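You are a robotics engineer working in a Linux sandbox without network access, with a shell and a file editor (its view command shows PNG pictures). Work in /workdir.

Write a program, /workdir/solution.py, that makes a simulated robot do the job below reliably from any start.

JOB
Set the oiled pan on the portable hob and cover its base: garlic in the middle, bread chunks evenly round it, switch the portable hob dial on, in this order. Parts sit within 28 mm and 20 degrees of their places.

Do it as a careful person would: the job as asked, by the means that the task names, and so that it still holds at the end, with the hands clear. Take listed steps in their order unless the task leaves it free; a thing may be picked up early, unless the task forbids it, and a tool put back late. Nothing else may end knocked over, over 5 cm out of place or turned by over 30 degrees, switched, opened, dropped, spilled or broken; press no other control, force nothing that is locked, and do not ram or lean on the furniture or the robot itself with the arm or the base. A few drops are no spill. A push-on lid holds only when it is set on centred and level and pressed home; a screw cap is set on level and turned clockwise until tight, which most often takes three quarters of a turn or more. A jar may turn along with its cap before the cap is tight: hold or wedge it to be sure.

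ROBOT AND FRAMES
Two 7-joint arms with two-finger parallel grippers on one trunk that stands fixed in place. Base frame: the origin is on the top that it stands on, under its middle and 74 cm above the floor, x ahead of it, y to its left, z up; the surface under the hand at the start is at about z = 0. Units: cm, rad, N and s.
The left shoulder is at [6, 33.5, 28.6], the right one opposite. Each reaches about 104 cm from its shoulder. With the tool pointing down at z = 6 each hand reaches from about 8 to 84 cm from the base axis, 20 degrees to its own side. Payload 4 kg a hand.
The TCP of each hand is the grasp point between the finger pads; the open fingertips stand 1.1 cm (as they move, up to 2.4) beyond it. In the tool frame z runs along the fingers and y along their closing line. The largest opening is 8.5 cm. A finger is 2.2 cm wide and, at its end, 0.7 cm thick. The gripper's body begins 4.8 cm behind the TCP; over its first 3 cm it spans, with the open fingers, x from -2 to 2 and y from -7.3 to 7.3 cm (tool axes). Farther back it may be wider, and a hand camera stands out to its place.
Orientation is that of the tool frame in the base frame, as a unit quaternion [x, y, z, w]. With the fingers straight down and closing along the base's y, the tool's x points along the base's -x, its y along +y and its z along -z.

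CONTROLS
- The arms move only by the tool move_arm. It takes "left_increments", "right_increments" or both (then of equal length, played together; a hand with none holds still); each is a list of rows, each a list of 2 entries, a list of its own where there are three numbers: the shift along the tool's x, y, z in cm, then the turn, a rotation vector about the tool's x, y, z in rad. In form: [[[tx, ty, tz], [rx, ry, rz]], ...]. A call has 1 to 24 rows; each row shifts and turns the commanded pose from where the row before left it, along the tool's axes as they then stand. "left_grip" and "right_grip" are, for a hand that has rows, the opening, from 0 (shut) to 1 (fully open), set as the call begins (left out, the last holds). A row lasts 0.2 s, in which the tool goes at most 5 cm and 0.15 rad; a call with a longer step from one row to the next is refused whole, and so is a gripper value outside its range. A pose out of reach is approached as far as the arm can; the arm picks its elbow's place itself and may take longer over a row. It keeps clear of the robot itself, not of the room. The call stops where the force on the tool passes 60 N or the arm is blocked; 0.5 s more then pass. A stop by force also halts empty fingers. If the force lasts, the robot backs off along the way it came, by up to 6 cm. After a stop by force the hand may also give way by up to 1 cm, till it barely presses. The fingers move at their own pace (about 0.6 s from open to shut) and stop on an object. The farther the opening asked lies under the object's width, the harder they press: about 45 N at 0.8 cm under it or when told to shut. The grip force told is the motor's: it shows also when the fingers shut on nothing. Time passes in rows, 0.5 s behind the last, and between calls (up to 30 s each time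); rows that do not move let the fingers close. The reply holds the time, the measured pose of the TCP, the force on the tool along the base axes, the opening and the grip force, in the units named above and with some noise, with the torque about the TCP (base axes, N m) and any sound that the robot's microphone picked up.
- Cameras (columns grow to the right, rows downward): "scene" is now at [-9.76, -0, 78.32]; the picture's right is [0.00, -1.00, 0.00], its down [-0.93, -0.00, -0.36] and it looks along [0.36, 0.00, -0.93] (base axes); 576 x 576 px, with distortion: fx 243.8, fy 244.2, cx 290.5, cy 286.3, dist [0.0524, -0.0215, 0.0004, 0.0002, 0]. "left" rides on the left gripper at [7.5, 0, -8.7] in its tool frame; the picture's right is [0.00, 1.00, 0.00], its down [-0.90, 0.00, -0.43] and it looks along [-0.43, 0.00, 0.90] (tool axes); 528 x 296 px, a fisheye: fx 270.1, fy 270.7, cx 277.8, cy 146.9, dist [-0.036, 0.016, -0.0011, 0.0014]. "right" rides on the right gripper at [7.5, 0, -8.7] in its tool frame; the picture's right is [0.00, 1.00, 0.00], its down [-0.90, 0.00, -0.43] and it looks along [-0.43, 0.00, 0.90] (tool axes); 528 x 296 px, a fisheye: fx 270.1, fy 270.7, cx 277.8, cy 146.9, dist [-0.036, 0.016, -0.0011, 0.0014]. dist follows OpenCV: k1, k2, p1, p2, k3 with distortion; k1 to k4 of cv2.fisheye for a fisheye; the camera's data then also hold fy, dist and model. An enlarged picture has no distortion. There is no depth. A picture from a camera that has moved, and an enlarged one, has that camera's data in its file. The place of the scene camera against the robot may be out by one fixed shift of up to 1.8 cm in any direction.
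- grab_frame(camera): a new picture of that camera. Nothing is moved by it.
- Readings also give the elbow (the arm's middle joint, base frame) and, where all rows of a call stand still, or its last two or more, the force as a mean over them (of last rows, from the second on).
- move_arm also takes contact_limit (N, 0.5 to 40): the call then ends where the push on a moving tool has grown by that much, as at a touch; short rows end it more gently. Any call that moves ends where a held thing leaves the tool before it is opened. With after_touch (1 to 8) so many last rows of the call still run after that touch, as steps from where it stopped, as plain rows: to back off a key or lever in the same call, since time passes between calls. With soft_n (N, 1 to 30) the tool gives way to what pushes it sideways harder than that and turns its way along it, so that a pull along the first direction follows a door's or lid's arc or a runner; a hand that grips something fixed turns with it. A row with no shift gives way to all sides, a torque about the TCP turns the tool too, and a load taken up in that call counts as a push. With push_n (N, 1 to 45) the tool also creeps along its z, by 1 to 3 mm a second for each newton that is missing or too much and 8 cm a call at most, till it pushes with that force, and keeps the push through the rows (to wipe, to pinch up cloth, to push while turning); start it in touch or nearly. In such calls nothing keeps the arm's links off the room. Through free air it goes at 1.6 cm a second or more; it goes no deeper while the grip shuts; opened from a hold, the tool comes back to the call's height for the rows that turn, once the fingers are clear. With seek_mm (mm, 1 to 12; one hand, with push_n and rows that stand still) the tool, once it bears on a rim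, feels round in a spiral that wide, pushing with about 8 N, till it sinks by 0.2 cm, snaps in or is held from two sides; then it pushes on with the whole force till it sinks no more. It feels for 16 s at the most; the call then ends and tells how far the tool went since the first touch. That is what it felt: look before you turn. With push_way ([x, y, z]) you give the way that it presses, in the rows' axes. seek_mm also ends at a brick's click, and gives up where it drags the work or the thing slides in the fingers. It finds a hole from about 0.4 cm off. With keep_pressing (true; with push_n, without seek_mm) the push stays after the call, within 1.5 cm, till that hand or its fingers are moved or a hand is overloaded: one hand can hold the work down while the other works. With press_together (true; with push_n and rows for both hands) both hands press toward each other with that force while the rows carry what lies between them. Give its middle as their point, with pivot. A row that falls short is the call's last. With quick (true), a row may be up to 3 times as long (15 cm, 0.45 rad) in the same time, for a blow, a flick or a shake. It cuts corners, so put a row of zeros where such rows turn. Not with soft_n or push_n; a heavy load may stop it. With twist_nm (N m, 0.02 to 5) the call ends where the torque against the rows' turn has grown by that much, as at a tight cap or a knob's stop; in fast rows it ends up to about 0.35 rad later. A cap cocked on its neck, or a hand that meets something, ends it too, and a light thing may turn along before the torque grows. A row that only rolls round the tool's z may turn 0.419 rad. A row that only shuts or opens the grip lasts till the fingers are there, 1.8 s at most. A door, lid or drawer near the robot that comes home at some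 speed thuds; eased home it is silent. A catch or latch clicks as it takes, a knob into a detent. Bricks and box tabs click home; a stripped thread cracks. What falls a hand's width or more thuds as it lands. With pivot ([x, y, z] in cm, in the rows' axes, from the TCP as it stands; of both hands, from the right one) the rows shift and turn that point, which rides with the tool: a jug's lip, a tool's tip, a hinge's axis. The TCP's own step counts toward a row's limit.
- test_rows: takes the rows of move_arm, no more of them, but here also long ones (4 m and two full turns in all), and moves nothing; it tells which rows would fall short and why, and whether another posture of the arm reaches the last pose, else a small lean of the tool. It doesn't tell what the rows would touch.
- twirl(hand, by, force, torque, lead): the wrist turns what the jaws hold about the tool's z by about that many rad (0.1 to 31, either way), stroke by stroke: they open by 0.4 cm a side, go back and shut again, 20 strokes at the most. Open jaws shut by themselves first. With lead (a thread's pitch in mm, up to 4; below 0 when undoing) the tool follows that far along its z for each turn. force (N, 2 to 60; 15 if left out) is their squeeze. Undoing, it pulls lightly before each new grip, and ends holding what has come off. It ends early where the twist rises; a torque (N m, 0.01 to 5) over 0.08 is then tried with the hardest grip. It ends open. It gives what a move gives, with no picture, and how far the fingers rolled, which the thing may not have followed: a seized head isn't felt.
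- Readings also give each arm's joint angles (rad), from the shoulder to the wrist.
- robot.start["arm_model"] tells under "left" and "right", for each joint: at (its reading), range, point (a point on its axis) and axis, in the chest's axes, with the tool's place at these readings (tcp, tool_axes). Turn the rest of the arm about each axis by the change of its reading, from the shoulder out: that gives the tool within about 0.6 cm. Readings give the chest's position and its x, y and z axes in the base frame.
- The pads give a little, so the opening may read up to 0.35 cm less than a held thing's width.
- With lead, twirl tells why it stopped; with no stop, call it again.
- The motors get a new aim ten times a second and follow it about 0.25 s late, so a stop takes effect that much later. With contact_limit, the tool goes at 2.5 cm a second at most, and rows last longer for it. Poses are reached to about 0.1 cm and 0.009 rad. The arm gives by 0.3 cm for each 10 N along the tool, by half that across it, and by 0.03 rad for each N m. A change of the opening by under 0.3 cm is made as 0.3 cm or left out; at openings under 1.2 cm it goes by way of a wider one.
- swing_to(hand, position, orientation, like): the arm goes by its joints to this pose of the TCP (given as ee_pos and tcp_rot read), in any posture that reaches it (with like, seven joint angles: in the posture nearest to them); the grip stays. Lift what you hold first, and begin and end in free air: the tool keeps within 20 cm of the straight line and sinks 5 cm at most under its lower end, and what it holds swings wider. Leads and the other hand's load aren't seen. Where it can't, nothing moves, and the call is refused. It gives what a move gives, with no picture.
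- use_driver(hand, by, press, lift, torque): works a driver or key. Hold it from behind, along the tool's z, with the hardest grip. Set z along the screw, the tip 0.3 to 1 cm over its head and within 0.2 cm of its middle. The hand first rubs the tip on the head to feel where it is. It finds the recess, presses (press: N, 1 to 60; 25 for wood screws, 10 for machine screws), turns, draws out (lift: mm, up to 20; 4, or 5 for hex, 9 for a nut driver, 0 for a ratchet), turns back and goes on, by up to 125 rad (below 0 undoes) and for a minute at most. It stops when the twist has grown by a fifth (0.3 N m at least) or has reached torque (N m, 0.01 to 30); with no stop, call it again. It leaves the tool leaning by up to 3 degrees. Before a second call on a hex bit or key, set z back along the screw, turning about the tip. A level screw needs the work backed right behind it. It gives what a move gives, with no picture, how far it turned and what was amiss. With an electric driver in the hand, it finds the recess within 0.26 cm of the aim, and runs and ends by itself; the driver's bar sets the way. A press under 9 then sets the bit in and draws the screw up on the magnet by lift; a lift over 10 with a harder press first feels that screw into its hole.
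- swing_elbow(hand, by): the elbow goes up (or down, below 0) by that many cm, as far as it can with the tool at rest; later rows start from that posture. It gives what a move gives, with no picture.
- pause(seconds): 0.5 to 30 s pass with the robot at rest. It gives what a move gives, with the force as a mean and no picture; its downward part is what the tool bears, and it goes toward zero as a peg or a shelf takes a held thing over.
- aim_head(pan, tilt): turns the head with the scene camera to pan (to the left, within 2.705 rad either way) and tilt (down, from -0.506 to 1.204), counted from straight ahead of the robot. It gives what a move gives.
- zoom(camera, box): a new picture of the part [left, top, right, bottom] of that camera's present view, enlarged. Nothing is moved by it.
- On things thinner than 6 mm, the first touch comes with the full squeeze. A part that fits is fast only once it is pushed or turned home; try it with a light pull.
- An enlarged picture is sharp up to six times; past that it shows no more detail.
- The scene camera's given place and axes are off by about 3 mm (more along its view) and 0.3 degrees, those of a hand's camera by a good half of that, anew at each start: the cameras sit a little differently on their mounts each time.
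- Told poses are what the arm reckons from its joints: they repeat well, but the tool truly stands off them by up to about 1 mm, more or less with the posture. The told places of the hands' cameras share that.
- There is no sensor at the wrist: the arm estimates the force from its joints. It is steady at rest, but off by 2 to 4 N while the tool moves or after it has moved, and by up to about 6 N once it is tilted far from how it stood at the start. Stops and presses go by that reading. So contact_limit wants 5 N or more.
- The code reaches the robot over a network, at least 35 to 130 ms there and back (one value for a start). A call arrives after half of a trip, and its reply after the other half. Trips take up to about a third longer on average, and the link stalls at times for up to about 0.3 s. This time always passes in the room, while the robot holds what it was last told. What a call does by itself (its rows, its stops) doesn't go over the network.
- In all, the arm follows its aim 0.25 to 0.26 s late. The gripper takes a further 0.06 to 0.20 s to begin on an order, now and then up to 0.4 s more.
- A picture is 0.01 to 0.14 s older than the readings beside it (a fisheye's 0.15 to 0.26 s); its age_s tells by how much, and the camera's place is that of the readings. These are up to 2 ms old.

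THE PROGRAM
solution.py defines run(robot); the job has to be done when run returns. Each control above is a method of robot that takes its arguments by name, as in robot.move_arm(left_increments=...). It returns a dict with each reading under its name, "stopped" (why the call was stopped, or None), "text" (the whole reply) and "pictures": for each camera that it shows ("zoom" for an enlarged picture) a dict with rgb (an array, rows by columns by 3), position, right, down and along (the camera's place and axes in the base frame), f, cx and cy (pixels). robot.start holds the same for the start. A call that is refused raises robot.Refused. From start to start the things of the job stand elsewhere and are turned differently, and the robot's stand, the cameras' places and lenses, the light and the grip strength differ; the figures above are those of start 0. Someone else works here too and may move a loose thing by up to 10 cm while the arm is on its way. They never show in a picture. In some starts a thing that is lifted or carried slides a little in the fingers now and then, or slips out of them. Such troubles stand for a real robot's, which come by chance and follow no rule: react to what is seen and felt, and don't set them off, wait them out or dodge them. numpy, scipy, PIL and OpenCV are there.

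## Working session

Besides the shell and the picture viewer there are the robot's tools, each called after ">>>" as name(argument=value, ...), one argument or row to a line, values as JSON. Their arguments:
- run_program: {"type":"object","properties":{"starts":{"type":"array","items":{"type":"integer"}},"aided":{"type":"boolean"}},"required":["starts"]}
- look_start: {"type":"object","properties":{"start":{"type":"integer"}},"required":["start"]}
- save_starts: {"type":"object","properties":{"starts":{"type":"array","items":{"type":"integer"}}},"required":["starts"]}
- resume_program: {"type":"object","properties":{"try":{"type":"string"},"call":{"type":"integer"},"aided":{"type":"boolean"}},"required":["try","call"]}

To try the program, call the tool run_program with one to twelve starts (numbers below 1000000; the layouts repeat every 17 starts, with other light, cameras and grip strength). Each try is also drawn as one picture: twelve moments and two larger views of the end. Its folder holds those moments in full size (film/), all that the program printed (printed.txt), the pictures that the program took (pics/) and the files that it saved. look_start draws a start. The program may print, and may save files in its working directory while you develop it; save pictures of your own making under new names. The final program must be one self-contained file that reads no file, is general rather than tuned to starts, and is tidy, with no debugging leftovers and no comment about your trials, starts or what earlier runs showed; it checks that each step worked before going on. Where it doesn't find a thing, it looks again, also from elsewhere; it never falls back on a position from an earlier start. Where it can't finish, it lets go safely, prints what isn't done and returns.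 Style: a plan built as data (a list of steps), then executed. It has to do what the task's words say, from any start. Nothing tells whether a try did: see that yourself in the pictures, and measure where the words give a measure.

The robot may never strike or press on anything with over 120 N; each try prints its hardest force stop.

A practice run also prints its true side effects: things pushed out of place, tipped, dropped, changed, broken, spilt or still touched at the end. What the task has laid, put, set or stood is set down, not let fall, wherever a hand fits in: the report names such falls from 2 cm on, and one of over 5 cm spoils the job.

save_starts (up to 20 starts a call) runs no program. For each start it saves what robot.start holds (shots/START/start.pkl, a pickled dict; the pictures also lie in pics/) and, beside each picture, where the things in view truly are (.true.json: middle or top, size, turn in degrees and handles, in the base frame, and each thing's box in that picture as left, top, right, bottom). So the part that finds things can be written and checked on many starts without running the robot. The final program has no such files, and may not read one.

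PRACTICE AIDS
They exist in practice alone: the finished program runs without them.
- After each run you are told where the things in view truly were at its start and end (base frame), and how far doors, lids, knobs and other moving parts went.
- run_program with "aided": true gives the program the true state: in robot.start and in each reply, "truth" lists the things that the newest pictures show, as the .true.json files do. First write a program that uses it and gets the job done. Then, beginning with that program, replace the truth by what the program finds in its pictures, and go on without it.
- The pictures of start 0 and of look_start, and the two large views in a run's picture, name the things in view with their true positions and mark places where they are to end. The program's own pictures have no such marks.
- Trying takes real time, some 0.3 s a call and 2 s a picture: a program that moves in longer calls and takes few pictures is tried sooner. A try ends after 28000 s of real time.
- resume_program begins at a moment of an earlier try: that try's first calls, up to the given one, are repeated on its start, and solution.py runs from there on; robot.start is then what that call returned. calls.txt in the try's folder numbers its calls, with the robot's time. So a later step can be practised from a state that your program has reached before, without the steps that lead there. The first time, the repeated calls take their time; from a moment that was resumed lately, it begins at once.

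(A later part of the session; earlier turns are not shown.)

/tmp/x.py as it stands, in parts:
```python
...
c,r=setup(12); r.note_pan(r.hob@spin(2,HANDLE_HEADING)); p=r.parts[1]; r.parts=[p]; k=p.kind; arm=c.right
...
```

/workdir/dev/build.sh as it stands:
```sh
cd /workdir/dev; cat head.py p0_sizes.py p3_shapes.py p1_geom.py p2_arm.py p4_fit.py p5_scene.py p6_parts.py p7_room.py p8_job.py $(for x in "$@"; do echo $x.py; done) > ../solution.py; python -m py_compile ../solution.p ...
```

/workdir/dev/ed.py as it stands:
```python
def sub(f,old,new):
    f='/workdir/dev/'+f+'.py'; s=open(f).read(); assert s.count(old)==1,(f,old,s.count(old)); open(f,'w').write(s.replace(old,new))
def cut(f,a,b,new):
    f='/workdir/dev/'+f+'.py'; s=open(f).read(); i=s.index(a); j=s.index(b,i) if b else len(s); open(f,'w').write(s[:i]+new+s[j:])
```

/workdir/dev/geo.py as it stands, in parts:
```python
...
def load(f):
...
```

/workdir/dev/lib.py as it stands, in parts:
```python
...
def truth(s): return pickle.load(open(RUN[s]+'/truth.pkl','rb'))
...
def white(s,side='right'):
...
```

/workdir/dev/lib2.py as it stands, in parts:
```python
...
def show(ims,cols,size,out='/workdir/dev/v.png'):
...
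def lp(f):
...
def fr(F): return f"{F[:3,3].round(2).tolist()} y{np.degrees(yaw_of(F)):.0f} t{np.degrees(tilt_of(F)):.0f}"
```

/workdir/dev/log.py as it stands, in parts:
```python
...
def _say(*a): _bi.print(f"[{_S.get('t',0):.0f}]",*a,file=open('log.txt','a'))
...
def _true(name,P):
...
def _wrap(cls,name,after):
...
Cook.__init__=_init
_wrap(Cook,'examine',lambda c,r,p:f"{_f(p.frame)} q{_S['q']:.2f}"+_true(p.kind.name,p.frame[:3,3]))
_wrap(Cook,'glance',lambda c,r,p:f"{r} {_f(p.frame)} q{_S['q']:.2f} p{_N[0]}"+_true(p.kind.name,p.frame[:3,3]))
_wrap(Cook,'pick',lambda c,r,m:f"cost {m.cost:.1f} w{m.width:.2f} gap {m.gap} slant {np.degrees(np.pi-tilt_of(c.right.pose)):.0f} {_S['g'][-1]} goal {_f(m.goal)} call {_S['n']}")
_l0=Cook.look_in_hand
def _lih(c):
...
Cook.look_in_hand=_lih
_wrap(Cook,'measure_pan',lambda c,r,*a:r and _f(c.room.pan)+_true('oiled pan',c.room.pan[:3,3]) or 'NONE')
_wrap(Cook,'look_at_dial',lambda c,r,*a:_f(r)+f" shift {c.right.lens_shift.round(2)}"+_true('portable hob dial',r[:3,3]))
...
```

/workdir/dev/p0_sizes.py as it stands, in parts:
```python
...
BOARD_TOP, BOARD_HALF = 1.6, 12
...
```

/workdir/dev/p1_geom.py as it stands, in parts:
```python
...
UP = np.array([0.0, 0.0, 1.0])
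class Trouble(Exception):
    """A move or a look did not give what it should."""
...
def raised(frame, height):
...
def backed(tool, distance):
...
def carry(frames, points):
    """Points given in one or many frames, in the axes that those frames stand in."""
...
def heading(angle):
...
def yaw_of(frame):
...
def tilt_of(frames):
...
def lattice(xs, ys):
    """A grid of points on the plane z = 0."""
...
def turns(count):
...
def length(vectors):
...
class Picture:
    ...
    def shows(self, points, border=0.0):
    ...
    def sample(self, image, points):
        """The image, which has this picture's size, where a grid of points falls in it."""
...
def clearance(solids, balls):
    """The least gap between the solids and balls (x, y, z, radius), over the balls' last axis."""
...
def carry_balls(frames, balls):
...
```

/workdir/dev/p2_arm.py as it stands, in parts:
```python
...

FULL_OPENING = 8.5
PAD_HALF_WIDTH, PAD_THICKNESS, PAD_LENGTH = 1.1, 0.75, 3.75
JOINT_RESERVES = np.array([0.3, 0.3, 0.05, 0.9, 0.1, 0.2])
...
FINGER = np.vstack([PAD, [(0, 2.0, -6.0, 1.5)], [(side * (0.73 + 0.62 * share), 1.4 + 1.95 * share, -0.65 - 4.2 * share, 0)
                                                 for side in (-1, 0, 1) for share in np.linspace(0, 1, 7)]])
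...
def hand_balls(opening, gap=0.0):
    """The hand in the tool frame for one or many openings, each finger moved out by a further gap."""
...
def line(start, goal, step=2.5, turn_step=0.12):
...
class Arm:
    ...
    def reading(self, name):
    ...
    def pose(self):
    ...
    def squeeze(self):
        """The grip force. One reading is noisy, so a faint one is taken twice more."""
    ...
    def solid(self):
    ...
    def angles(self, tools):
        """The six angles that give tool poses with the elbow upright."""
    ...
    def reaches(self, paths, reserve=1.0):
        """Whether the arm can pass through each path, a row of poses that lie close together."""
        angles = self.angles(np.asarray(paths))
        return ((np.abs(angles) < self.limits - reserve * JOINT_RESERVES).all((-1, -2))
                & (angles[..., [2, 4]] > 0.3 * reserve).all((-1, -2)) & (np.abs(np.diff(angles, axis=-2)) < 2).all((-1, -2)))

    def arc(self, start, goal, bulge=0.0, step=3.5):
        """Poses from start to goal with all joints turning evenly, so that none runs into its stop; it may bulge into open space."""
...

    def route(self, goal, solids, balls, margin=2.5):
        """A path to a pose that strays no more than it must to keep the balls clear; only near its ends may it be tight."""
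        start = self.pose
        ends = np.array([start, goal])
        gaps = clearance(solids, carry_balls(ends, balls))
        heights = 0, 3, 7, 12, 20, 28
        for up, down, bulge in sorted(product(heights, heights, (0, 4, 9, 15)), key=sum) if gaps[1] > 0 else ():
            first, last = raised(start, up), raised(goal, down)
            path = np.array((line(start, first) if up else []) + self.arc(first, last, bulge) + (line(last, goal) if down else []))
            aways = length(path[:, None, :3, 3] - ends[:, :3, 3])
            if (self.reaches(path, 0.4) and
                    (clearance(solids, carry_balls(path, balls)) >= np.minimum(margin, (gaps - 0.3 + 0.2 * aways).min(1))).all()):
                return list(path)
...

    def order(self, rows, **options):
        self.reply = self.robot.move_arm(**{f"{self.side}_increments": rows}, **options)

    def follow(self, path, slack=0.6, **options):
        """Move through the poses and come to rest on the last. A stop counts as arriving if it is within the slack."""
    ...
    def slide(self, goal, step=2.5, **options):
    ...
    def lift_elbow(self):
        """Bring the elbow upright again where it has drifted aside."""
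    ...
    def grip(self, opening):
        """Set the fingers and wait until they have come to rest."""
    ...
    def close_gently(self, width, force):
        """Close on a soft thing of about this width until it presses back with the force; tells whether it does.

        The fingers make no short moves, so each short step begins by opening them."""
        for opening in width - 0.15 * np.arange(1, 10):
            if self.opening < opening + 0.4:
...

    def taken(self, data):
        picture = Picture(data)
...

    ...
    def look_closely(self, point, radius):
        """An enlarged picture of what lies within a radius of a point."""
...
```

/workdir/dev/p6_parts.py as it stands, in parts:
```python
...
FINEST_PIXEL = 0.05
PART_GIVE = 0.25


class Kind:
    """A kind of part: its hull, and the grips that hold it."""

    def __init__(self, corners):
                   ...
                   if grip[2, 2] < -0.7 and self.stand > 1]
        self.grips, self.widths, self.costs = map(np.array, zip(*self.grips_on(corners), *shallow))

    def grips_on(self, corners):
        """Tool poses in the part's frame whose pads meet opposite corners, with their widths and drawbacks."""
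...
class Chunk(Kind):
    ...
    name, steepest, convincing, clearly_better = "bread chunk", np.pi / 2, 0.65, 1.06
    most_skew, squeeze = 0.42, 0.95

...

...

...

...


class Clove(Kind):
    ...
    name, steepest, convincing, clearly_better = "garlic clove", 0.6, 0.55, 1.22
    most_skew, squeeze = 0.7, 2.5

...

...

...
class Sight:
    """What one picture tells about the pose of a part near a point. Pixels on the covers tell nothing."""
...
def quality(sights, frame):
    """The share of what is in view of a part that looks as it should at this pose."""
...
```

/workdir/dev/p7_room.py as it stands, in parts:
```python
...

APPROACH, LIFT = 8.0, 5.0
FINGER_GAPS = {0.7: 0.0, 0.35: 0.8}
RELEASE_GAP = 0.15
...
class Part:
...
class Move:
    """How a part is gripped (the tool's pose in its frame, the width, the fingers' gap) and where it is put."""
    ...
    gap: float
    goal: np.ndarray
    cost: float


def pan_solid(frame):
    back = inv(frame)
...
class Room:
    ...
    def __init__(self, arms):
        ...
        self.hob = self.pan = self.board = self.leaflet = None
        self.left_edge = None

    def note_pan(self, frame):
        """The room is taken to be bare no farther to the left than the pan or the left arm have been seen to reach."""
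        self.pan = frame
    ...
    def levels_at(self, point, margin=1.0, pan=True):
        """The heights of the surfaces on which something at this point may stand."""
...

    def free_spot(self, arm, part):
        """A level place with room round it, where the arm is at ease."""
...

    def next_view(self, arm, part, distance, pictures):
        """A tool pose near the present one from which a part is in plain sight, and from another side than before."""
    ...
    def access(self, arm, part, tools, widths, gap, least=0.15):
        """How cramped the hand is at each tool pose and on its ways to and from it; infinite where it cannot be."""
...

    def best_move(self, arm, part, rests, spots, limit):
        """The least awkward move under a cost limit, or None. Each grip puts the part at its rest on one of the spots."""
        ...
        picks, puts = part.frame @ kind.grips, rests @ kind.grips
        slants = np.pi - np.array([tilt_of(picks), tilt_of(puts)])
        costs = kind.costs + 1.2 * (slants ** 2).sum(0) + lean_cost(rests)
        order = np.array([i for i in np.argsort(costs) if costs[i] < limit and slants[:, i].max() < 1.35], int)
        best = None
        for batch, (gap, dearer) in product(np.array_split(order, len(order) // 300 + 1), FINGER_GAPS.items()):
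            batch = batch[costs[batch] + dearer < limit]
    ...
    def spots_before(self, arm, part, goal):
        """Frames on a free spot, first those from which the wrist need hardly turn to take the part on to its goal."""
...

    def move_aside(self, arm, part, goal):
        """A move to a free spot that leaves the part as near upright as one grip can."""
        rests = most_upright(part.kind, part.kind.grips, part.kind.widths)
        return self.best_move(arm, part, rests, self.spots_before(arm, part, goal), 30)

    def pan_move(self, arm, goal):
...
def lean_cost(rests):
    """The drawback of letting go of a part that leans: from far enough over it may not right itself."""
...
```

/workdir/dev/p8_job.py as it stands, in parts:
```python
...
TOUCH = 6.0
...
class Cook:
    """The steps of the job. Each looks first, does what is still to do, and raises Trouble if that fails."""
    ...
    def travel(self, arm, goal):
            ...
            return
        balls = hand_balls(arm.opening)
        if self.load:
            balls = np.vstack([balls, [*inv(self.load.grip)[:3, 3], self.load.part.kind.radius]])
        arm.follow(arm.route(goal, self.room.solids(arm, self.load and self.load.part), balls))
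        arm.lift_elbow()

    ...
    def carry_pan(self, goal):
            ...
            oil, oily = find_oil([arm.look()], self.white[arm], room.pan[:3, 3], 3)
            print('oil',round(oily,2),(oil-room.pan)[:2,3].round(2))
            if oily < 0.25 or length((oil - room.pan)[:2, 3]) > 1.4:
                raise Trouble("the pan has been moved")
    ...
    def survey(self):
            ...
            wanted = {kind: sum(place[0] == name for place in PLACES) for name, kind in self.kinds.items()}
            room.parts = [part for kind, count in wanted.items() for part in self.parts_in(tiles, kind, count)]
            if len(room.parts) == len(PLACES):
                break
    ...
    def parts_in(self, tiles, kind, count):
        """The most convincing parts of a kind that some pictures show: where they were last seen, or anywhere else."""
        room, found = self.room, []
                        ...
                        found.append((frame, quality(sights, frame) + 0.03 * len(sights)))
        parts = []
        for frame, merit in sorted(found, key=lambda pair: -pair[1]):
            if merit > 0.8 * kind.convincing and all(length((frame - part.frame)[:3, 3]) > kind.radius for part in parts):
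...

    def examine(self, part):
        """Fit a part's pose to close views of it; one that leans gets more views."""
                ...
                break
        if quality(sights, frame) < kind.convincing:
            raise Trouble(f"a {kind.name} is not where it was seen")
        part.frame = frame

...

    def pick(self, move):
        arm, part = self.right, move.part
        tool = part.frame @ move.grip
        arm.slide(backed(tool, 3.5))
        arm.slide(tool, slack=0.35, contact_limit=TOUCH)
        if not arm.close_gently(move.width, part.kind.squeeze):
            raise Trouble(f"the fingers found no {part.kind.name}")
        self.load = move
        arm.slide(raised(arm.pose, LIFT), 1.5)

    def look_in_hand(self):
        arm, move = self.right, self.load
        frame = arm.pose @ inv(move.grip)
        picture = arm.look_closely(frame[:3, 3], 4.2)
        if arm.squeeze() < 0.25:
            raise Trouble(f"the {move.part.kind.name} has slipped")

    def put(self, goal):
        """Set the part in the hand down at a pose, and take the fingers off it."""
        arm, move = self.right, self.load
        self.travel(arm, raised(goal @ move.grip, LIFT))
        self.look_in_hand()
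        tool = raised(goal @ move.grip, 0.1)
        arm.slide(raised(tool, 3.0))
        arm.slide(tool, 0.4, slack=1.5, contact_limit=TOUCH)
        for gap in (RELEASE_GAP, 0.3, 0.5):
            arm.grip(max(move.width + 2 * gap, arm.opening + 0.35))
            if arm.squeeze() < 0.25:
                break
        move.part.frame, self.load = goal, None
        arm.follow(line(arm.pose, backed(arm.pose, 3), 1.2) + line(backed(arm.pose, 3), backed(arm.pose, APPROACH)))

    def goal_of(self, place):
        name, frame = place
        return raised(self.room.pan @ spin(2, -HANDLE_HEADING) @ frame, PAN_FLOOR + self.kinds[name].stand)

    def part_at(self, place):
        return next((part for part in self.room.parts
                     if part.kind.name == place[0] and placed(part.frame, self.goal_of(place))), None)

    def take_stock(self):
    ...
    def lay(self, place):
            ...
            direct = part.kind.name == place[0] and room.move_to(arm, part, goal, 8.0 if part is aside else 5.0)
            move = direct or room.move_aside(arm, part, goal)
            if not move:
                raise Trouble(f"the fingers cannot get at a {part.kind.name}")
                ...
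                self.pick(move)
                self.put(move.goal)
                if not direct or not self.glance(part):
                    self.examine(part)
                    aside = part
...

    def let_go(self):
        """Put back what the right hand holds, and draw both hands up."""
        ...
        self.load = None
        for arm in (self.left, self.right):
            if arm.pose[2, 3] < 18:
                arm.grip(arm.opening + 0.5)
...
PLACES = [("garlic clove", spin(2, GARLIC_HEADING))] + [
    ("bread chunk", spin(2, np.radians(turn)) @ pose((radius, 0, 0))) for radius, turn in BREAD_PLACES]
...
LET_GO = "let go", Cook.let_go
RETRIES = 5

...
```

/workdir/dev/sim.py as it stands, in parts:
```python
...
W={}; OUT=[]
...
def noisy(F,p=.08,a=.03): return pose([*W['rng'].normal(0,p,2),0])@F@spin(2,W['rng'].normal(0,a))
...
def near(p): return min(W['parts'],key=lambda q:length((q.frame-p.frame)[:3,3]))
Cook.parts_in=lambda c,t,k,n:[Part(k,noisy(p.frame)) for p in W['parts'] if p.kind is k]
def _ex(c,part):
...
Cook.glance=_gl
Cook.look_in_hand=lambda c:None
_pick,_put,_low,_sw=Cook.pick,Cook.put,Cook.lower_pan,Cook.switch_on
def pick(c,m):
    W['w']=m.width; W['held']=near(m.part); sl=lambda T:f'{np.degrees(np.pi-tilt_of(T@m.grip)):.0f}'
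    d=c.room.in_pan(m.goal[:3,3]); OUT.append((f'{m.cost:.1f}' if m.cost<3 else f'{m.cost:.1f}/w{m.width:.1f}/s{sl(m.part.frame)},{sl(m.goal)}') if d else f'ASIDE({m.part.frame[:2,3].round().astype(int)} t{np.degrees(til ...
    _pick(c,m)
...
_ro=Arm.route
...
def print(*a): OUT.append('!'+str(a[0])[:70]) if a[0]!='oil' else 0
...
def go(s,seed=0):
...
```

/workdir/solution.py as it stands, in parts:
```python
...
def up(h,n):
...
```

```bash
cd /workdir && cp -r dev /tmp/dev_before_ctx && cat > /tmp/e1.py <<'E'
exec(open('/workdir/dev/ed.py').read())
# closing
cut('p2_arm','        for opening in width - 0.15 * np.arange(1, 10):','    def taken(','''        opening = width - 0.15
        while opening > width - 1.3:
            if self.opening < opening + 0.4:
                self.grip(opening + 0.55)
            self.grip(opening)
            felt = self.squeeze()
            if felt > force:
                return True
            opening -= 0.08 if felt > FAINT_SQUEEZE else 0.15
        return False

''')
sub('p2_arm','FULL_OPENING = 8.5\n','FULL_OPENING, FAINT_SQUEEZE = 8.5, 0.25\n')
sub('p2_arm',"key=sum) if gaps[1] > 0 else ():","key=sum):")
# grips
sub('p6_parts','PART_GIVE = 0.25\n','PART_GIVE = 0.25\nLOOSE = 15.0\n')
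sub('p6_parts','''"""A kind of part: its hull, and the grips that hold it."""''','''"""A kind of part: its hull, and the grips that hold it. Wide grips hold loosely, since they meet only its tips."""''')
sub('p6_parts','''*shallow))
''','''*shallow))
        self.loose = self.widths > self.widest
''')
sub('p6_parts','most_skew, squeeze = 0.42, 0.95','most_skew, widest, squeeze = 0.42, 4.3, 0.7')
sub('p6_parts','most_skew, squeeze = 0.7, 2.5','most_skew, widest, squeeze = 0.7, 2.6, 2.5')
# room
sub('p7_room','''    goal: np.ndarray
    cost: float
''','''    goal: np.ndarray
    cost: float
    lifted: bool = True
''')
sub('p7_room','''        self.left_edge = None

''','''        self.left_edge = None
        self.failed_grips, self.vacant_spots = [], []

''')
cut('p7_room','    def free_spot(','    def next_view(','''    def crowding(self, arm, part, feet):
        """How little room the hand would have round a part that stood on each of these points."""
        balls = np.array([(*(radius * heading(turn))[:2], height, 0) for turn in turns(12)
                          for radius, height in ((0, 1), (3, 1), (6, 2.5), (9, 2.5), (12, 2.5))])
        gaps = np.array([clearance(self.solids(arm, part), carry_balls(pose(feet), ball[None])) for ball in balls])
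        return 100 * (np.clip(1 - gaps, 0, 2).T / (2 + length(balls[:, :2])) ** 2).sum(1) + 0.2 * abs(length(feet - arm.shoulder * [1, 1, 0]) - 36)

    def free_spot(self, arm, part):
        """A level place with room round it, where the arm is at ease."""
        points = lattice(np.arange(20, 56, 1.5), np.arange(-45, 0, 1.5)).reshape(-1, 3)
        levels = [self.levels_at(point, 4.0) for point in points]
        points = np.array([point + level[0] * UP for point, level in zip(points, levels) if level in ([0.0], [BOARD_TOP])])
        return points[self.crowding(arm, part, points).argmin()]

''')
sub('p7_room','''    def best_move(self''','''    def grip_costs(self, part):
        """The drawbacks of each grip on a part as it lies: its own, its slant, and its likeness to one that has failed."""
        picks = part.frame @ part.kind.grips
        costs = part.kind.costs + np.where(tilt_of(picks) > np.pi - STEEPEST_GRIP, 1.2 * (np.pi - tilt_of(picks)) ** 2, np.inf)
        for failed in self.failed_grips:
            costs += 1.5 * ((length((picks - failed)[:, :3, 3]) < 2) & (abs(picks[:, :3, 1] @ failed[:3, 1]) > 0.93))
        return costs

    def best_move(self''')
cut('p7_room','        slants = np.pi - np.array(','        best = None\n','''        slants = np.pi - tilt_of(puts)
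        costs = self.grip_costs(part) + LOOSE * kind.loose + 1.2 * slants ** 2 + lean_cost(rests)
        order = np.array([i for i in np.argsort(costs) if costs[i] < limit and slants[i] < STEEPEST_GRIP], int)
''')
sub('p7_room','APPROACH, LIFT = 8.0, 5.0\n','APPROACH, LIFT, STEEPEST_GRIP = 8.0, 5.0, 1.35\n')
sub('p7_room','def move_aside(self, arm, part, goal):','def move_aside(self, arm, part, goal, limit=LOOSE):')
sub('p7_room','''self.spots_before(arm, part, goal), 30)
''','''self.spots_before(arm, part, goal), limit)

    def move_out(self, arm, part):
        """A move that draws a hemmed-in part along its surface towards the open; a loose grip will do for that."""
        kind, solids, picks = part.kind, self.solids(arm, part), part.frame @ part.kind.grips
        corners = np.pad(carry(raised(part.frame, 0.3), kind.corners), [(0, 0), (0, 1)])
        level = min(self.levels_at(part.frame[:3, 3], 2), key=lambda level: abs(level + 0.3 - corners[:, 2].min()))
        shifts = np.multiply.outer([0, 4, 7, 10, 14, 18], heading(yaw_of(self.hob) + turns(16))).reshape(-1, 3)
        feet = part.frame[:3, 3] * [1, 1, 0] + level * UP + shifts
        ways = pose(np.multiply.outer(np.linspace(0, 1, 19), shifts).swapaxes(0, 1))
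        drawbacks = self.crowding(arm, part, feet) + 0.3 * length(shifts)
        gaps = clearance(solids, carry_balls(ways, corners))
        open_ways = [ways[i] for i in np.argsort(drawbacks) if drawbacks[i] < drawbacks[0] - 1
                     and gaps[i].min() > min(gaps[0, 0], 0) - 0.05 and self.levels_at(feet[i], 2) == [level]]
        costs = self.grip_costs(part)
        costs = np.array([costs + dearer + self.access(arm, part, picks, kind.widths, gap) for gap, dearer in FINGER_GAPS.items()])
        order = [np.unravel_index(flat, costs.shape) for flat in np.argsort(costs, axis=None)[:40] if costs.flat[flat] < LOOSE]
        for (gap, i), way in product(order, open_ways):
            tools, widths = way @ picks[i], kind.widths[[i]]
            if (arm.reaches(tools) and clearance(solids, carry_balls(tools, hand_balls(widths[0]))).min() > 0.15
                    and self.access(arm, part, tools[-1:], widths, RELEASE_GAP)[0] < np.inf):
                return Move(part, kind.grips[i], widths[0], list(FINGER_GAPS)[gap], way[-1] @ part.frame, costs[gap, i], lifted=False)
        return None
''')
# job
cut('p8_job','        balls = hand_balls(arm.opening)\n','        arm.lift_elbow()','''        balls, solids = hand_balls(arm.opening), self.room.solids(arm, self.load and self.load.part)
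        if clearance(solids, carry_balls(goal, balls)) <= 0:
            raise Trouble(f"the {arm.side} hand has no room where it should go")
        if self.load:
            balls = np.vstack([balls, [*inv(self.load.grip)[:3, 3], self.load.part.kind.radius]])
        arm.follow(arm.route(goal, solids, balls))
''')
sub('p8_job',"""            print('oil',round(oily,2),(oil-room.pan)[:2,3].round(2))\n""","")
cut('p8_job','            room.parts = [part for kind, count in wanted.items()','            if len(room.parts) == len(PLACES)','''            room.parts = most_convincing([pair for kind, count in wanted.items() for pair in self.parts_in(tiles, kind, count)], wanted)
''')
cut('p8_job','        parts = []\n        for frame, merit in sorted(found','    def examine(','''        return [(Part(kind, frame), merit / kind.convincing - 0.25 * sum(length(frame[:3, 3] - spot) < 2 for spot in room.vacant_spots))
                for frame, merit in found]

''')
sub('p8_job','"""The most convincing parts of a kind that some pictures show: where they were last seen, or anywhere else."""','"""What may be parts of a kind in some pictures, where they were last seen or anywhere else, with their merits."""')
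sub('p8_job','''        if quality(sights, frame) < kind.convincing:
            raise Trouble(f"a {kind.name} is not where it was seen")
''','''        if quality(sights, frame) < 0.85 * kind.convincing or overlaps(Part(kind, frame), [other for other in room.parts if other is not part]):
            room.vacant_spots.append(near)
            raise Trouble(f"a {kind.name} is not where it was seen")
''')
sub('p7_room','''def pan_solid(frame):''','''def overlaps(part, others):
    """Whether the core of a part lies within any of some others."""
    core = carry(part.frame, np.vstack([0.6 * part.kind.corners, [0, 0, 0]]))
    return any(other.kind.solid(other.frame)(core).min() < PART_GIVE for other in others)


def most_convincing(candidates, wanted):
    """Of pairs (part, merit), the best parts that can all be there at once, and of each kind no more than are wanted."""
    parts = []
    for part, merit in sorted(candidates, key=lambda pair: -pair[1]):
        if (merit > 0.8 and sum(other.kind is part.kind for other in parts) < wanted[part.kind]
                and not overlaps(part, parts) and not any(overlaps(other, [part]) for other in parts)):
            parts.append(part)
    return parts


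def pan_solid(frame):''')
cut('p8_job','    def pick(self, move):','    def goal_of(','''    def pick(self, move):
        arm, part = self.right, move.part
        tool = part.frame @ move.grip
        self.room.failed_grips.append(tool)
        arm.slide(backed(tool, 3.5))
        arm.slide(tool, slack=0.35, contact_limit=TOUCH)
        if not arm.close_gently(move.width, part.kind.squeeze):
            raise Trouble(f"the fingers found no {part.kind.name}")
        self.load = move
        if move.lifted:
            arm.slide(raised(arm.pose, LIFT), 1.0)

    def holds(self):
        """Whether the part is still between the fingers. So light a grip may not show in the force; then the camera tells."""
        arm, kind = self.right, self.load.part.kind
        if arm.squeeze() > FAINT_SQUEEZE:
            return True
        frame = arm.pose @ inv(self.load.grip)
        fingers = np.split(carry(arm.pose, hand_balls(arm.opening)[:2 * len(FINGER), :3]), 2)
        return quality([Sight(kind, arm.look_closely(frame[:3, 3], 4.2), self.white[arm], frame[:3, 3], fingers)], frame) > 0.1

    def put(self, goal):
        """Take the part in the hand to a pose, and let go of it there."""
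        arm, move = self.right, self.load
        tool = raised(goal @ move.grip, 0.1)
        if move.lifted:
            self.travel(arm, raised(tool, LIFT))
            if not self.holds():
                raise Trouble(f"the {move.part.kind.name} has slipped")
            arm.slide(raised(tool, 3.0))
        arm.slide(tool, 0.4, slack=1.5, contact_limit=TOUCH)
        self.release()

    def release(self):
        arm, move = self.right, self.load
        frame = arm.pose @ inv(move.grip)
        for gap in (RELEASE_GAP, 0.3, 0.5):
            arm.grip(max(move.width + 2 * gap, arm.opening + 0.35))
            if arm.squeeze() < FAINT_SQUEEZE:
                break
        move.part.frame, self.load = raised(frame, -0.1), None
        arm.follow(line(arm.pose, backed(arm.pose, 3), 1.2) + line(backed(arm.pose, 3), backed(arm.pose, APPROACH)))

''')
sub('p8_job',"move = direct or room.move_aside(arm, part, goal)\n","move = (direct or room.move_aside(arm, part, goal) or room.move_out(arm, part)\n                    or room.move_aside(arm, part, goal, 2 * LOOSE))\n")
sub('p8_job','''                self.put(move.goal)
''','''                self.put(move.goal)
                room.failed_grips.pop()
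''')
cut('p8_job','    def let_go(self):','        for arm in (self.left, self.right):\n            if arm.pose','''    def put_back(self):
        """Set what the right hand holds down where it came from or, failing that, on what is under it."""
        try:
            self.put(self.load.part.frame)
        except Trouble:
            if self.load and self.holds():
                self.right.slide(raised(self.right.pose, -self.right.pose[2, 3]), 0.5, slack=np.inf, contact_limit=TOUCH)
                self.release()

    def let_go(self):
        """Put back what the right hand holds, and draw both hands up."""
        self.surveyed = False
        if self.load and self.holds():
            self.put_back()
        self.load = None
''')
sub('p8_job','RETRIES = 5','RETRIES = 8')
# dev tools
cut('log','_l0=Cook.look_in_hand','_wrap(Cook,\'measure_pan\'','''def _held(c,r):
    F=c.right.pose@inv(c.load.grip)
    return f"{r} F{c.right.reading('grasp_force')} {_f(F)}"+_true(c.load.part.kind.name,F[:3,3])
_wrap(Cook,'holds',_held)
_e0=Cook.examine
def _ex(c,p):
    try: _e0(c,p)
    except Trouble: _say('examine FAILED',_f(p.frame),f"q{_S['q']:.2f} p{_N[0]}"+_true(p.kind.name,p.frame[:3,3])); raise
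Cook.examine=_ex
''')
sub('log',"""{_S['g'][-1]} goal""","""{' '.join(_S['g'][-2:])}{'' if m.lifted else ' DRAG'} goal""")
sub('log',"""q{_S['q']:.2f}"+_true(p.kind.name,p.frame[:3,3]))
_wrap(Cook,'glance'""","""q{_S['q']:.2f} p{_N[0]}"+_true(p.kind.name,p.frame[:3,3]))
_wrap(Cook,'glance'""")
sub('sim',"Cook.parts_in=lambda c,t,k,n:[Part(k,noisy(p.frame)) for","Cook.parts_in=lambda c,t,k,n:[(Part(k,noisy(p.frame)),1.3) for")
sub('sim',"Cook.look_in_hand=lambda c:None","Cook.holds=lambda c:True")
sub('sim',"if d else f'ASIDE(","if d and m.lifted else f'{\"ASIDE\" if m.lifted else \"DRAG\"+str((m.goal-m.part.frame)[:2,3].round())}(")
E
python /tmp/e1.py && sh dev/build.sh log && (OMP_NUM_THREADS=1 python dev/sim.py 3 0 8 10 12 15 1 2 4 > /tmp/s1.txt 2>&1 & OMP_NUM_THREADS=1 python dev/sim.py 5 6 7 9 11 13 14 16 > /tmp/s2.txt 2>&1; wait; cat /tmp/s1.txt /tmp/s2.txt)
```

```text
1616 ../solution.py
Still running in the background as job /tmp/bash_jobs.1000/b28b5271f880 (pid 5806).
```

```bash
cat /tmp/s1.txt /tmp/s2.txt | cut -c1-700
```

```text
3: cpu 68 t 595 | pan side 105 | DRAG[-7.  0.]([23 -1] t151>151 c3.3 w3.3 s1,1) | ASIDE([16 -1] t151>112 c12.7 w2.2 s37,16) | ASIDE([ 39 -45] t112>80 c8.4 w2.0 s18,24) | ASIDE([ 39 -45] t80>16 c6.3 w2.3 s21,59) | 1.5 | 2.6 | 2.7 | 2.0 | 2.1 | 2.3 | 2.8 | 2.3 | 2.4 | OK
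0: cpu 112 t 492 | pan side 45 | DRAG[ 1. -4.]([ 44 -16] t0>0 c3.5 w2.8 s0,0) | 3.5/w2.3/s0,0 | 2.1 | 1.8 | 1.6 | 1.6 | 2.3 | ROUTE succeeds>lay>reach_for | !lay a bread chunk in place 6: the right arm has no free way | ROUTE measure_pan><genexpr>>view | !Not done:
8: cpu 73 t 595 | pan side -45 | DRAG[  0. -10.]([ 22 -24] t0>0 c5.0 w2.8 s30,30) | 4.8/w2.3/s30,30 | 1.6 | 2.6 | 2.9 | 1.6 | 2.3 | 2.3 | ASIDE([ 20 -17] t0>0 c6.8 w4.1 s21,21) | 2.3 | DRAG[-2. -4.]([51 -8] t163>163 c1.3 w3.7 s2,2) | ASIDE([ 49 -12] t163>112 c12.4 w4.1 s5,47) | ASIDE([ 38 -16] t112>32 c5.6 w3.8 s42,44) | 2.3 | OK
10: cpu 59 t 522 | pan side -45 | 2.8 | 2.0 | 2.0 | 2.4 | 1.6 | 2.3 | 2.3 | ASIDE([ 29 -19] t0>0 c4.5 w3.7 s15,15) | 2.3 | ASIDE([ 47 -17] t99>64 c24.5 w4.7 s6,41) | ASIDE([ 41 -38] t64>16 c3.2 w3.9 s32,17) | 2.8 | OK
12: cpu 48 t 504 | pan side -135 | 1.4 | 2.1 | 2.1 | 1.6 | 1.6 | 3.6/w3.7/s0,0 | 2.3 | ASIDE([ 30 -30] t0>0 c5.0 w3.7 s15,15) | 2.3 | ASIDE([48 -3] t49>16 c3.9 w4.3 s3,31) | 2.3 | OK
15: cpu 117 t 693 | pan side -45 | 2.8 | 2.0 | 2.6 | 1.6 | 1.6 | 2.8 | 2.3 | ASIDE([ 18 -26] t0>0 c4.1 w3.7 s45,45) | 2.3 | !lay a bread chunk in place 8: the fingers cannot get at a bread chunk | ASIDE([47 -6] t80>48 c27.6 w4.8 s11,42) | 5.7/w4.0/s41,15 | OK
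1: cpu 44 t 485 | pan side 105 | 1.8 | 2.0 | 2.0 | 1.6 | 1.6 | 2.5 | 2.3 | ASIDE([ 22 -34] t0>0 c2.8 w4.2 s30,30) | 2.3 | ASIDE([ 21 -19] t0>0 c4.3 w4.0 s21,21) | 2.8 | OK
2: cpu 35 t 465 | pan side 60 | 2.8 | 3.6/w4.2/s16,15 | 2.0 | 2.1 | 2.9 | 2.3 | 2.4 | 4.6/w4.0/s15,15 | ASIDE([ 22 -33] t28>16 c2.8 w3.7 s18,29) | 2.3 | OK
4: cpu 48 t 491 | pan side -45 | 2.8 | 2.0 | 2.9 | 1.6 | 1.9 | 2.3 | 2.5 | ASIDE([38 -7] t0>0 c6.9 w3.7 s15,15) | 2.5 | ASIDE([26 -7] t0>16 c4.0 w4.3 s21,5) | 2.3 | OK
5: cpu 23 t 418 | pan side -45 | 3.8/w2.3/s15,15 | 2.9 | 2.0 | 2.4 | 2.1 | 2.3 | 2.3 | 2.3 | 2.9 | OK
6: cpu 36 t 461 | pan side -45 | 2.8 | 2.8 | 2.7 | 2.0 | 2.0 | 2.2 | 3.3/w3.7/s0,0 | 2.3 | ASIDE([ 19 -28] t0>0 c4.1 w3.7 s30,30) | 2.6 | OK
7: cpu 57 t 464 | pan side 90 | DRAG[-10. -10.]([46 -7] t0>0 c3.1 w3.4 s0,0) | 1.5 | 2.8 | 2.0 | 2.8 | 1.6 | 2.3 | 2.6 | 3.9/w3.7/s15,15 | 4.3/w3.7/s15,15 | OK
9: cpu 87 t 564 | pan side 30 | pan side -45 | DRAG[-4. -9.]([ 49 -31] t0>0 c3.3 w3.3 s0,0) | DRAG[ 2. -4.]([ 45 -41] t0>0 c2.6 w3.3 s0,0) | 1.5 | 2.1 | 1.6 | 2.8 | 1.6 | 2.4 | 2.4 | ASIDE([22 -9] t0>0 c4.3 w3.9 s21,21) | 2.3 | ASIDE([ 23 -34] t0>0 c5.1 w4.0 s33,33) | 2.3 | OK
11: cpu 23 t 426 | pan side 60 | 1.4 | 2.8 | 2.1 | 3.1/w3.7/s30,30 | 2.1 | 2.3 | 2.3 | 2.3 | 3.2/w3.7/s0,0 | OK
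13: cpu 85 t 587 | pan side -90 | DRAG[-5. -5.]([14 -6] t0>0 c3.5 w3.3 s15,15) | 5.1/w2.5/s15,15 | ROUTE lay>put>put | !lay a garlic clove in place 0: the right arm has no free way | ASIDE([  9 -11] t0>0 c6.6 w2.5 s15,15) | 3.0/w2.3/s15,15 | 2.1 | 2.1 | 2.1 | 2.1 | 3.0 | 2.3 | ASIDE([ 13 -23] t0>0 c3.2 w3.7 s30,30) | 2.3 | DRAG[ -5. -13.]([42 -8] t0>0 c2.9 w4.7 s0,0) | 2.3 | OK
14: cpu 50 t 501 | pan side 90 | 1.7 | 2.1 | 1.6 | 3.0/w3.7/s30,30 | 2.2 | 2.3 | 3.3/w3.7/s15,15 | ASIDE([ 19 -26] t0>0 c2.8 w4.2 s30,30) | 2.7 | ASIDE([ 50 -14] t38>16 c3.1 w3.8 s6,17) | 2.3 | OK
16: cpu 33 t 465 | pan side 60 | 2.2 | 2.0 | 2.1 | 2.0 | 1.6 | 2.3 | 2.3 | 2.4 | ASIDE([18 -5] t0>0 c7.2 w4.0 s33,33) | 2.3 | OK
```

```bash
cd /workdir && cat dev/why.py; cat > /tmp/w.py <<'E'
__name__='x'
exec(open('/workdir/dev/sim.py').read()); from builtins import print as pr
class Halt(Exception): pass
def ro(a,*x,**k):
    try: return _ro(a,*x,**k)
    except Trouble:
        pickle.dump((a.pose,x[0],x[2]),open(f'/tmp/fail{sys.argv[1]}.pkl','wb')); W['fail']=(a,a.pose,x); raise Halt
Arm.route=ro
go(int(sys.argv[1]))
if 'fail' in W:
    a,start,(goal,solids,balls)=W['fail']
    pr('start',fr(start),a.angles(start).round(2),a.reaches(start[None]),a.reaches(start[None],.4)); pr('goal',fr(goal),a.angles(goal).round(2),a.reaches(goal[None])); pr(a.limits)
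    ends=np.array([start,goal]); gaps=clearance(solids,carry_balls(ends,balls)); pr(gaps)
    for up,down,bulge in [(0,0,0),(3,3,0),(7,7,0),(12,12,0),(12,12,4),(12,12,9),(20,20,0),(20,20,9),(7,0,9),(0,7,9),(7,7,15)]:
        first,last=raised(start,up),raised(goal,down)
        path=np.array((line(start,first) if up else [])+a.arc(first,last,bulge)+(line(last,goal) if down else []))
        aways=length(path[:,None,:3,3]-ends[:,:3,3]); need=np.minimum(2.5,(gaps-.3+.2*aways).min(1)); c=clearance(solids,carry_balls(path,balls)); i=(c-need).argmin()
        ok=a.reaches(path[:,None],.4); 
        pr(up,down,bulge,a.reaches(path,.4),np.where(~ok)[0][:3],a.angles(path[~ok][:1]).round(2),len(path),i,c[i].round(2),need[i].round(2),int(np.argmin([clearance([s],carry_balls(path[i],balls)) for s in solids])))
E
(OMP_NUM_THREADS=1 python /tmp/w.py 0 > /tmp/s1.txt 2>&1 & OMP_NUM_THREADS=1 python /tmp/w.py 13 > /tmp/s2.txt 2>&1; wait; tail -n 16 /tmp/s1.txt /tmp/s2.txt | cut -c1-200)
```

```text
import sys; A=sys.argv[1:]; __name__='x'
exec(open('/workdir/dev/sim.py').read()); from builtins import print as pr
PLAN[:]=PLAN[:int(A[1])] if A[1:] else PLAN
go(int(A[0]))
a,start,(goal,solids,balls)=W['fail']
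pr(fr(start),a.angles(start).round(2),'->',fr(goal),a.angles(goal).round(2),a.limits)
pr('gaps',clearance(solids,carry_balls(np.array([start,goal]),balls)))
for up,down in ((0,0),(7,0),(12,7),(20,20)):
    first,last=raised(start,up),raised(goal,down); path=np.array(a.arc(first,last)); c=np.array([clearance([s],carry_balls(path,balls)) for s in solids]); i,j=np.unravel_index(c.argmin(),c.shape)
    pr(up,down,'reach',a.reaches(line(start,first)),a.reaches(line(last,goal)),'solid',i,'at',j,'/',len(path),round(c.min(),1),fr(path[j]))
==> /tmp/s1.txt <==

start [17.05, -17.47, 16.52] y20 t160 [0.74 0.2  2.25 0.15 1.02 0.29] True True
goal [7.26, -16.55, 8.57] y160 t135 [ 2.25  0.67  2.32 -0.48  0.91 -0.1 ] True
[3.05433 2.19911 2.53073 3.05433 2.04204 3.05433]
[9.8455125  3.52803956]
0 0 0 True [] [] 21 13 -6.78 2.5 2
3 3 0 True [] [] 27 16 -6.78 2.5 2
7 7 0 True [] [] 29 17 -6.79 2.5 2
12 12 0 True [] [] 33 19 -6.79 2.5 2
12 12 4 True [] [] 33 20 -7.52 2.5 2
12 12 9 True [] [] 33 21 -7.9 2.5 2
20 20 0 True [] [] 41 23 -6.79 2.5 2
20 20 9 True [] [] 41 25 -7.9 2.5 2
7 0 9 True [] [] 25 19 -8.58 2.5 2
0 7 9 True [] [] 25 15 -7.44 2.5 2
7 7 15 True [] [] 29 20 -7.78 2.5 2

==> /tmp/s2.txt <==

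start [9.28, -10.7, 7.84] y76 t165 [1.4  0.44 2.29 0.03 0.67 0.05] True True
goal [34.12, 8.53, 13.64] y61 t165 [ 0.99  0.8   1.25 -0.02  1.36 -0.07] True
[3.05433 2.19911 2.53073 3.05433 2.04204 3.05433]
[1.85852683 4.33370444]
0 0 0 True [] [] 12 7 -1.13 2.5 11
3 3 0 True [] [] 19 10 0.74 2.5 11
7 7 0 True [] [] 21 5 1.74 2.5 2
12 12 0 True [] [] 25 7 1.76 2.5 2
12 12 4 True [] [] 27 2 1.86 2.5 2
12 12 9 True [] [] 30 2 1.86 2.5 2
20 20 0 True [] [] 33 11 1.77 2.5 2
20 20 9 True [] [] 39 2 1.86 2.5 2
7 0 9 True [] [] 22 11 1.58 2.5 11
0 7 9 True [] [] 23 7 -1.77 2.5 11
7 7 15 True [] [] 31 2 1.86 2.5 2
```

```bash
cd /workdir && rm -f dev/v.png && cat > /tmp/a.py <<'E'
exec(open('/workdir/dev/lib2.py').read())
RUN={int(d.split('start')[1]):d for d in glob.glob('/workdir/runs/01[12]_start*')}
ims=[]
for s,at in ((7,(46,-7)),(9,(49,-31)),(13,(14,-6)),(0,(44,-16)),(8,(22,-24)),(15,(47,-6)),(8,(51,-8)),(13,(42,-8))):
    T=pickle.load(open(RUN[s]+'/truth.pkl','rb')); t=min([t for t in T if t['name'][:7] in('garlic ','bread c')],key=lambda t:length(np.array(t['centre'][:2])-at)); c=np.array(t['centre'])
    ps=[lp(f) for f in glob.glob(RUN[s]+'/s_right*.pkl')]; ps=[p for p in ps if p.shows(c,25)]; p=min(ps,key=lambda p:length((p.eye-c)[:2]))
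    g=c*[1,1,0]+[0,0,1]+np.dstack([*np.meshgrid(np.linspace(11,-11,300),np.linspace(11,-11,300))[::-1],np.zeros((300,300))])
    ims.append(p.sample(p.rgb,g)); print(s,t['name'],t['centre'],t['yaw'],t['tilt'])
show(ims,4,300)
E
OMP_NUM_THREADS=1 python /tmp/a.py
```

```text
7 garlic clove [46.5, -7.2, 2.5] 12.0 0
9 garlic clove [49.2, -31.1, 0.9] -118.0 0
13 garlic clove [14.2, -5.8, 0.9] -72.0 0
0 garlic clove [43.6, -16.4, 0.9] -55.0 0
8 garlic clove [21.6, -24.3, 0.9] 50.0 0
15 bread chunk [47.4, -6.3, 2.0] 29.0 78
8 bread chunk [50.8, -8.5, 1.2] -167.0 165
13 bread chunk [42.2, -7.7, 3.1] -170.0 0
```

View /workdir/dev/v.png

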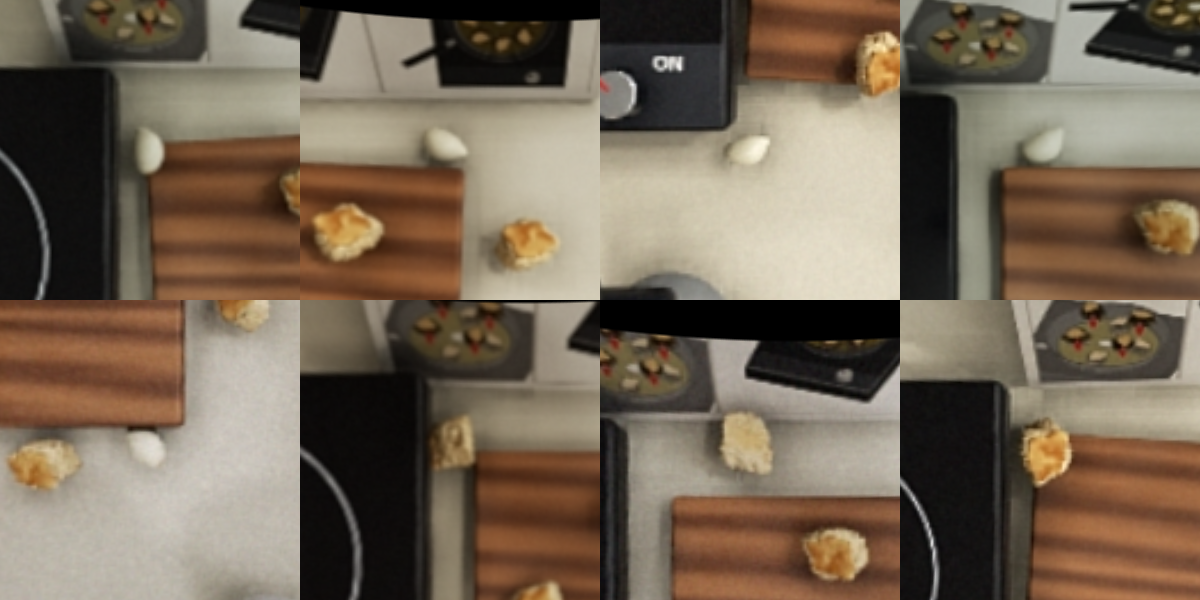

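```bash
cd /workdir
cat > /tmp/e2.py <<'E'
exec(open('/workdir/dev/ed.py').read())
sub('p2_arm','''        """Whether the arm can pass through each path, a row of poses that lie close together."""
        angles = self.angles(np.asarray(paths))
        return ((np.abs(angles) < self.limits - reserve * JOINT_RESERVES).all((-1, -2))
''','''        """Whether the arm can pass through each path, a row of poses that lie close together, with its wrist before the trunk."""
        angles = self.angles(np.asarray(paths))
        return ((np.abs(angles) < self.limits - reserve * JOINT_RESERVES).all((-1, -2))
                & (np.sign(self.foot[1]) * angles[..., 0] > 0.2 * reserve - np.pi / 2).all(-1)
''')
cut('p2_arm','    def route(self, goal, solids, balls, margin=2.5):','    def order(','''    def route(self, goal, solids, balls):
        """A path to a pose that strays no more than it must to keep the balls clear; only near its ends may it be tight."""
        start = self.pose
        ends = np.array([start, goal])
        gaps = clearance(solids, carry_balls(ends, balls))
        heights = 0, 3, 7, 12, 20, 28
        for margin, (up, down, bulge) in product((2.5, 1.2), sorted(product(heights, heights, (0, 4, 9, 15)), key=sum)):
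            first, last = raised(start, up), raised(goal, down)
            path = np.array((line(start, first) if up else []) + self.arc(first, last, bulge) + (line(last, goal) if down else []))
            aways = length(path[:, None, :3, 3] - ends[:, :3, 3])
            if (self.reaches(path, 0.4) and
                    (clearance(solids, carry_balls(path, balls)) >= np.minimum(margin, (gaps - 0.3 + 0.2 * aways).min(1))).all()):
                return list(path)
        raise Trouble(f"the {self.side} arm has no free way")

''')
sub('p8_job','2 * LOOSE))','3 * LOOSE))')
E
python /tmp/e2.py && sh dev/build.sh log && (OMP_NUM_THREADS=1 python dev/sim.py 0 9 > /tmp/s1.txt 2>&1 & OMP_NUM_THREADS=1 python dev/sim.py 13 15 > /tmp/s2.txt 2>&1; wait; cat /tmp/s1.txt /tmp/s2.txt | cut -c1-600)
```

```text
1617 ../solution.py
0: cpu 90 t 554 | pan side 45 | DRAG[ 1. -4.]([ 44 -16] t0>0 c3.5 w2.8 s0,0) | 3.5/w2.3/s0,0 | 2.1 | 1.8 | 1.6 | 1.6 | 2.3 | ASIDE([ 13 -19] t0>0 c6.3 w3.7 s45,45) | 2.3 | ASIDE([ 16 -27] t0>8 c7.6 w4.1 s33,25) | 2.4 | ASIDE([ 27 -12] t45>0 c21.6 w4.7 s3,45) | 2.3 | OK
9: cpu 80 t 560 | pan side 30 | pan side -45 | DRAG[-4. -9.]([ 49 -31] t0>0 c3.3 w3.3 s0,0) | DRAG[ 2. -4.]([ 45 -41] t0>0 c2.6 w3.3 s0,0) | 1.5 | 2.1 | 1.6 | 2.8 | 1.6 | 2.4 | 2.4 | ASIDE([22 -9] t0>0 c5.4 w4.3 s15,15) | 2.3 | ASIDE([ 23 -34] t0>0 c5.1 w4.0 s33,33) | 2.3 | OK
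13: cpu 81 t 545 | pan side -90 | DRAG[-5. -5.]([14 -6] t0>0 c3.5 w3.3 s15,15) | ASIDE([  9 -11] t0>0 c18.9 w3.3 s15,15) | 3.0/w2.3/s15,15 | 2.1 | 2.1 | 2.1 | 2.1 | 3.1/w3.7/s15,15 | 2.4 | ASIDE([ 13 -23] t0>0 c4.2 w3.7 s30,30) | 2.3 | ASIDE([42 -8] t0>8 c6.7 w4.1 s21,13) | 2.4 | OK
15: cpu 107 t 688 | pan side -45 | 2.8 | 2.0 | 2.6 | 1.6 | 1.6 | 2.8 | 2.3 | ASIDE([ 18 -26] t0>0 c4.1 w3.7 s45,45) | 2.3 | !lay a bread chunk in place 8: the fingers cannot get at a bread chunk | ASIDE([47 -6] t80>48 c27.6 w4.8 s11,42) | 5.7/w4.0/s41,15 | OK
```

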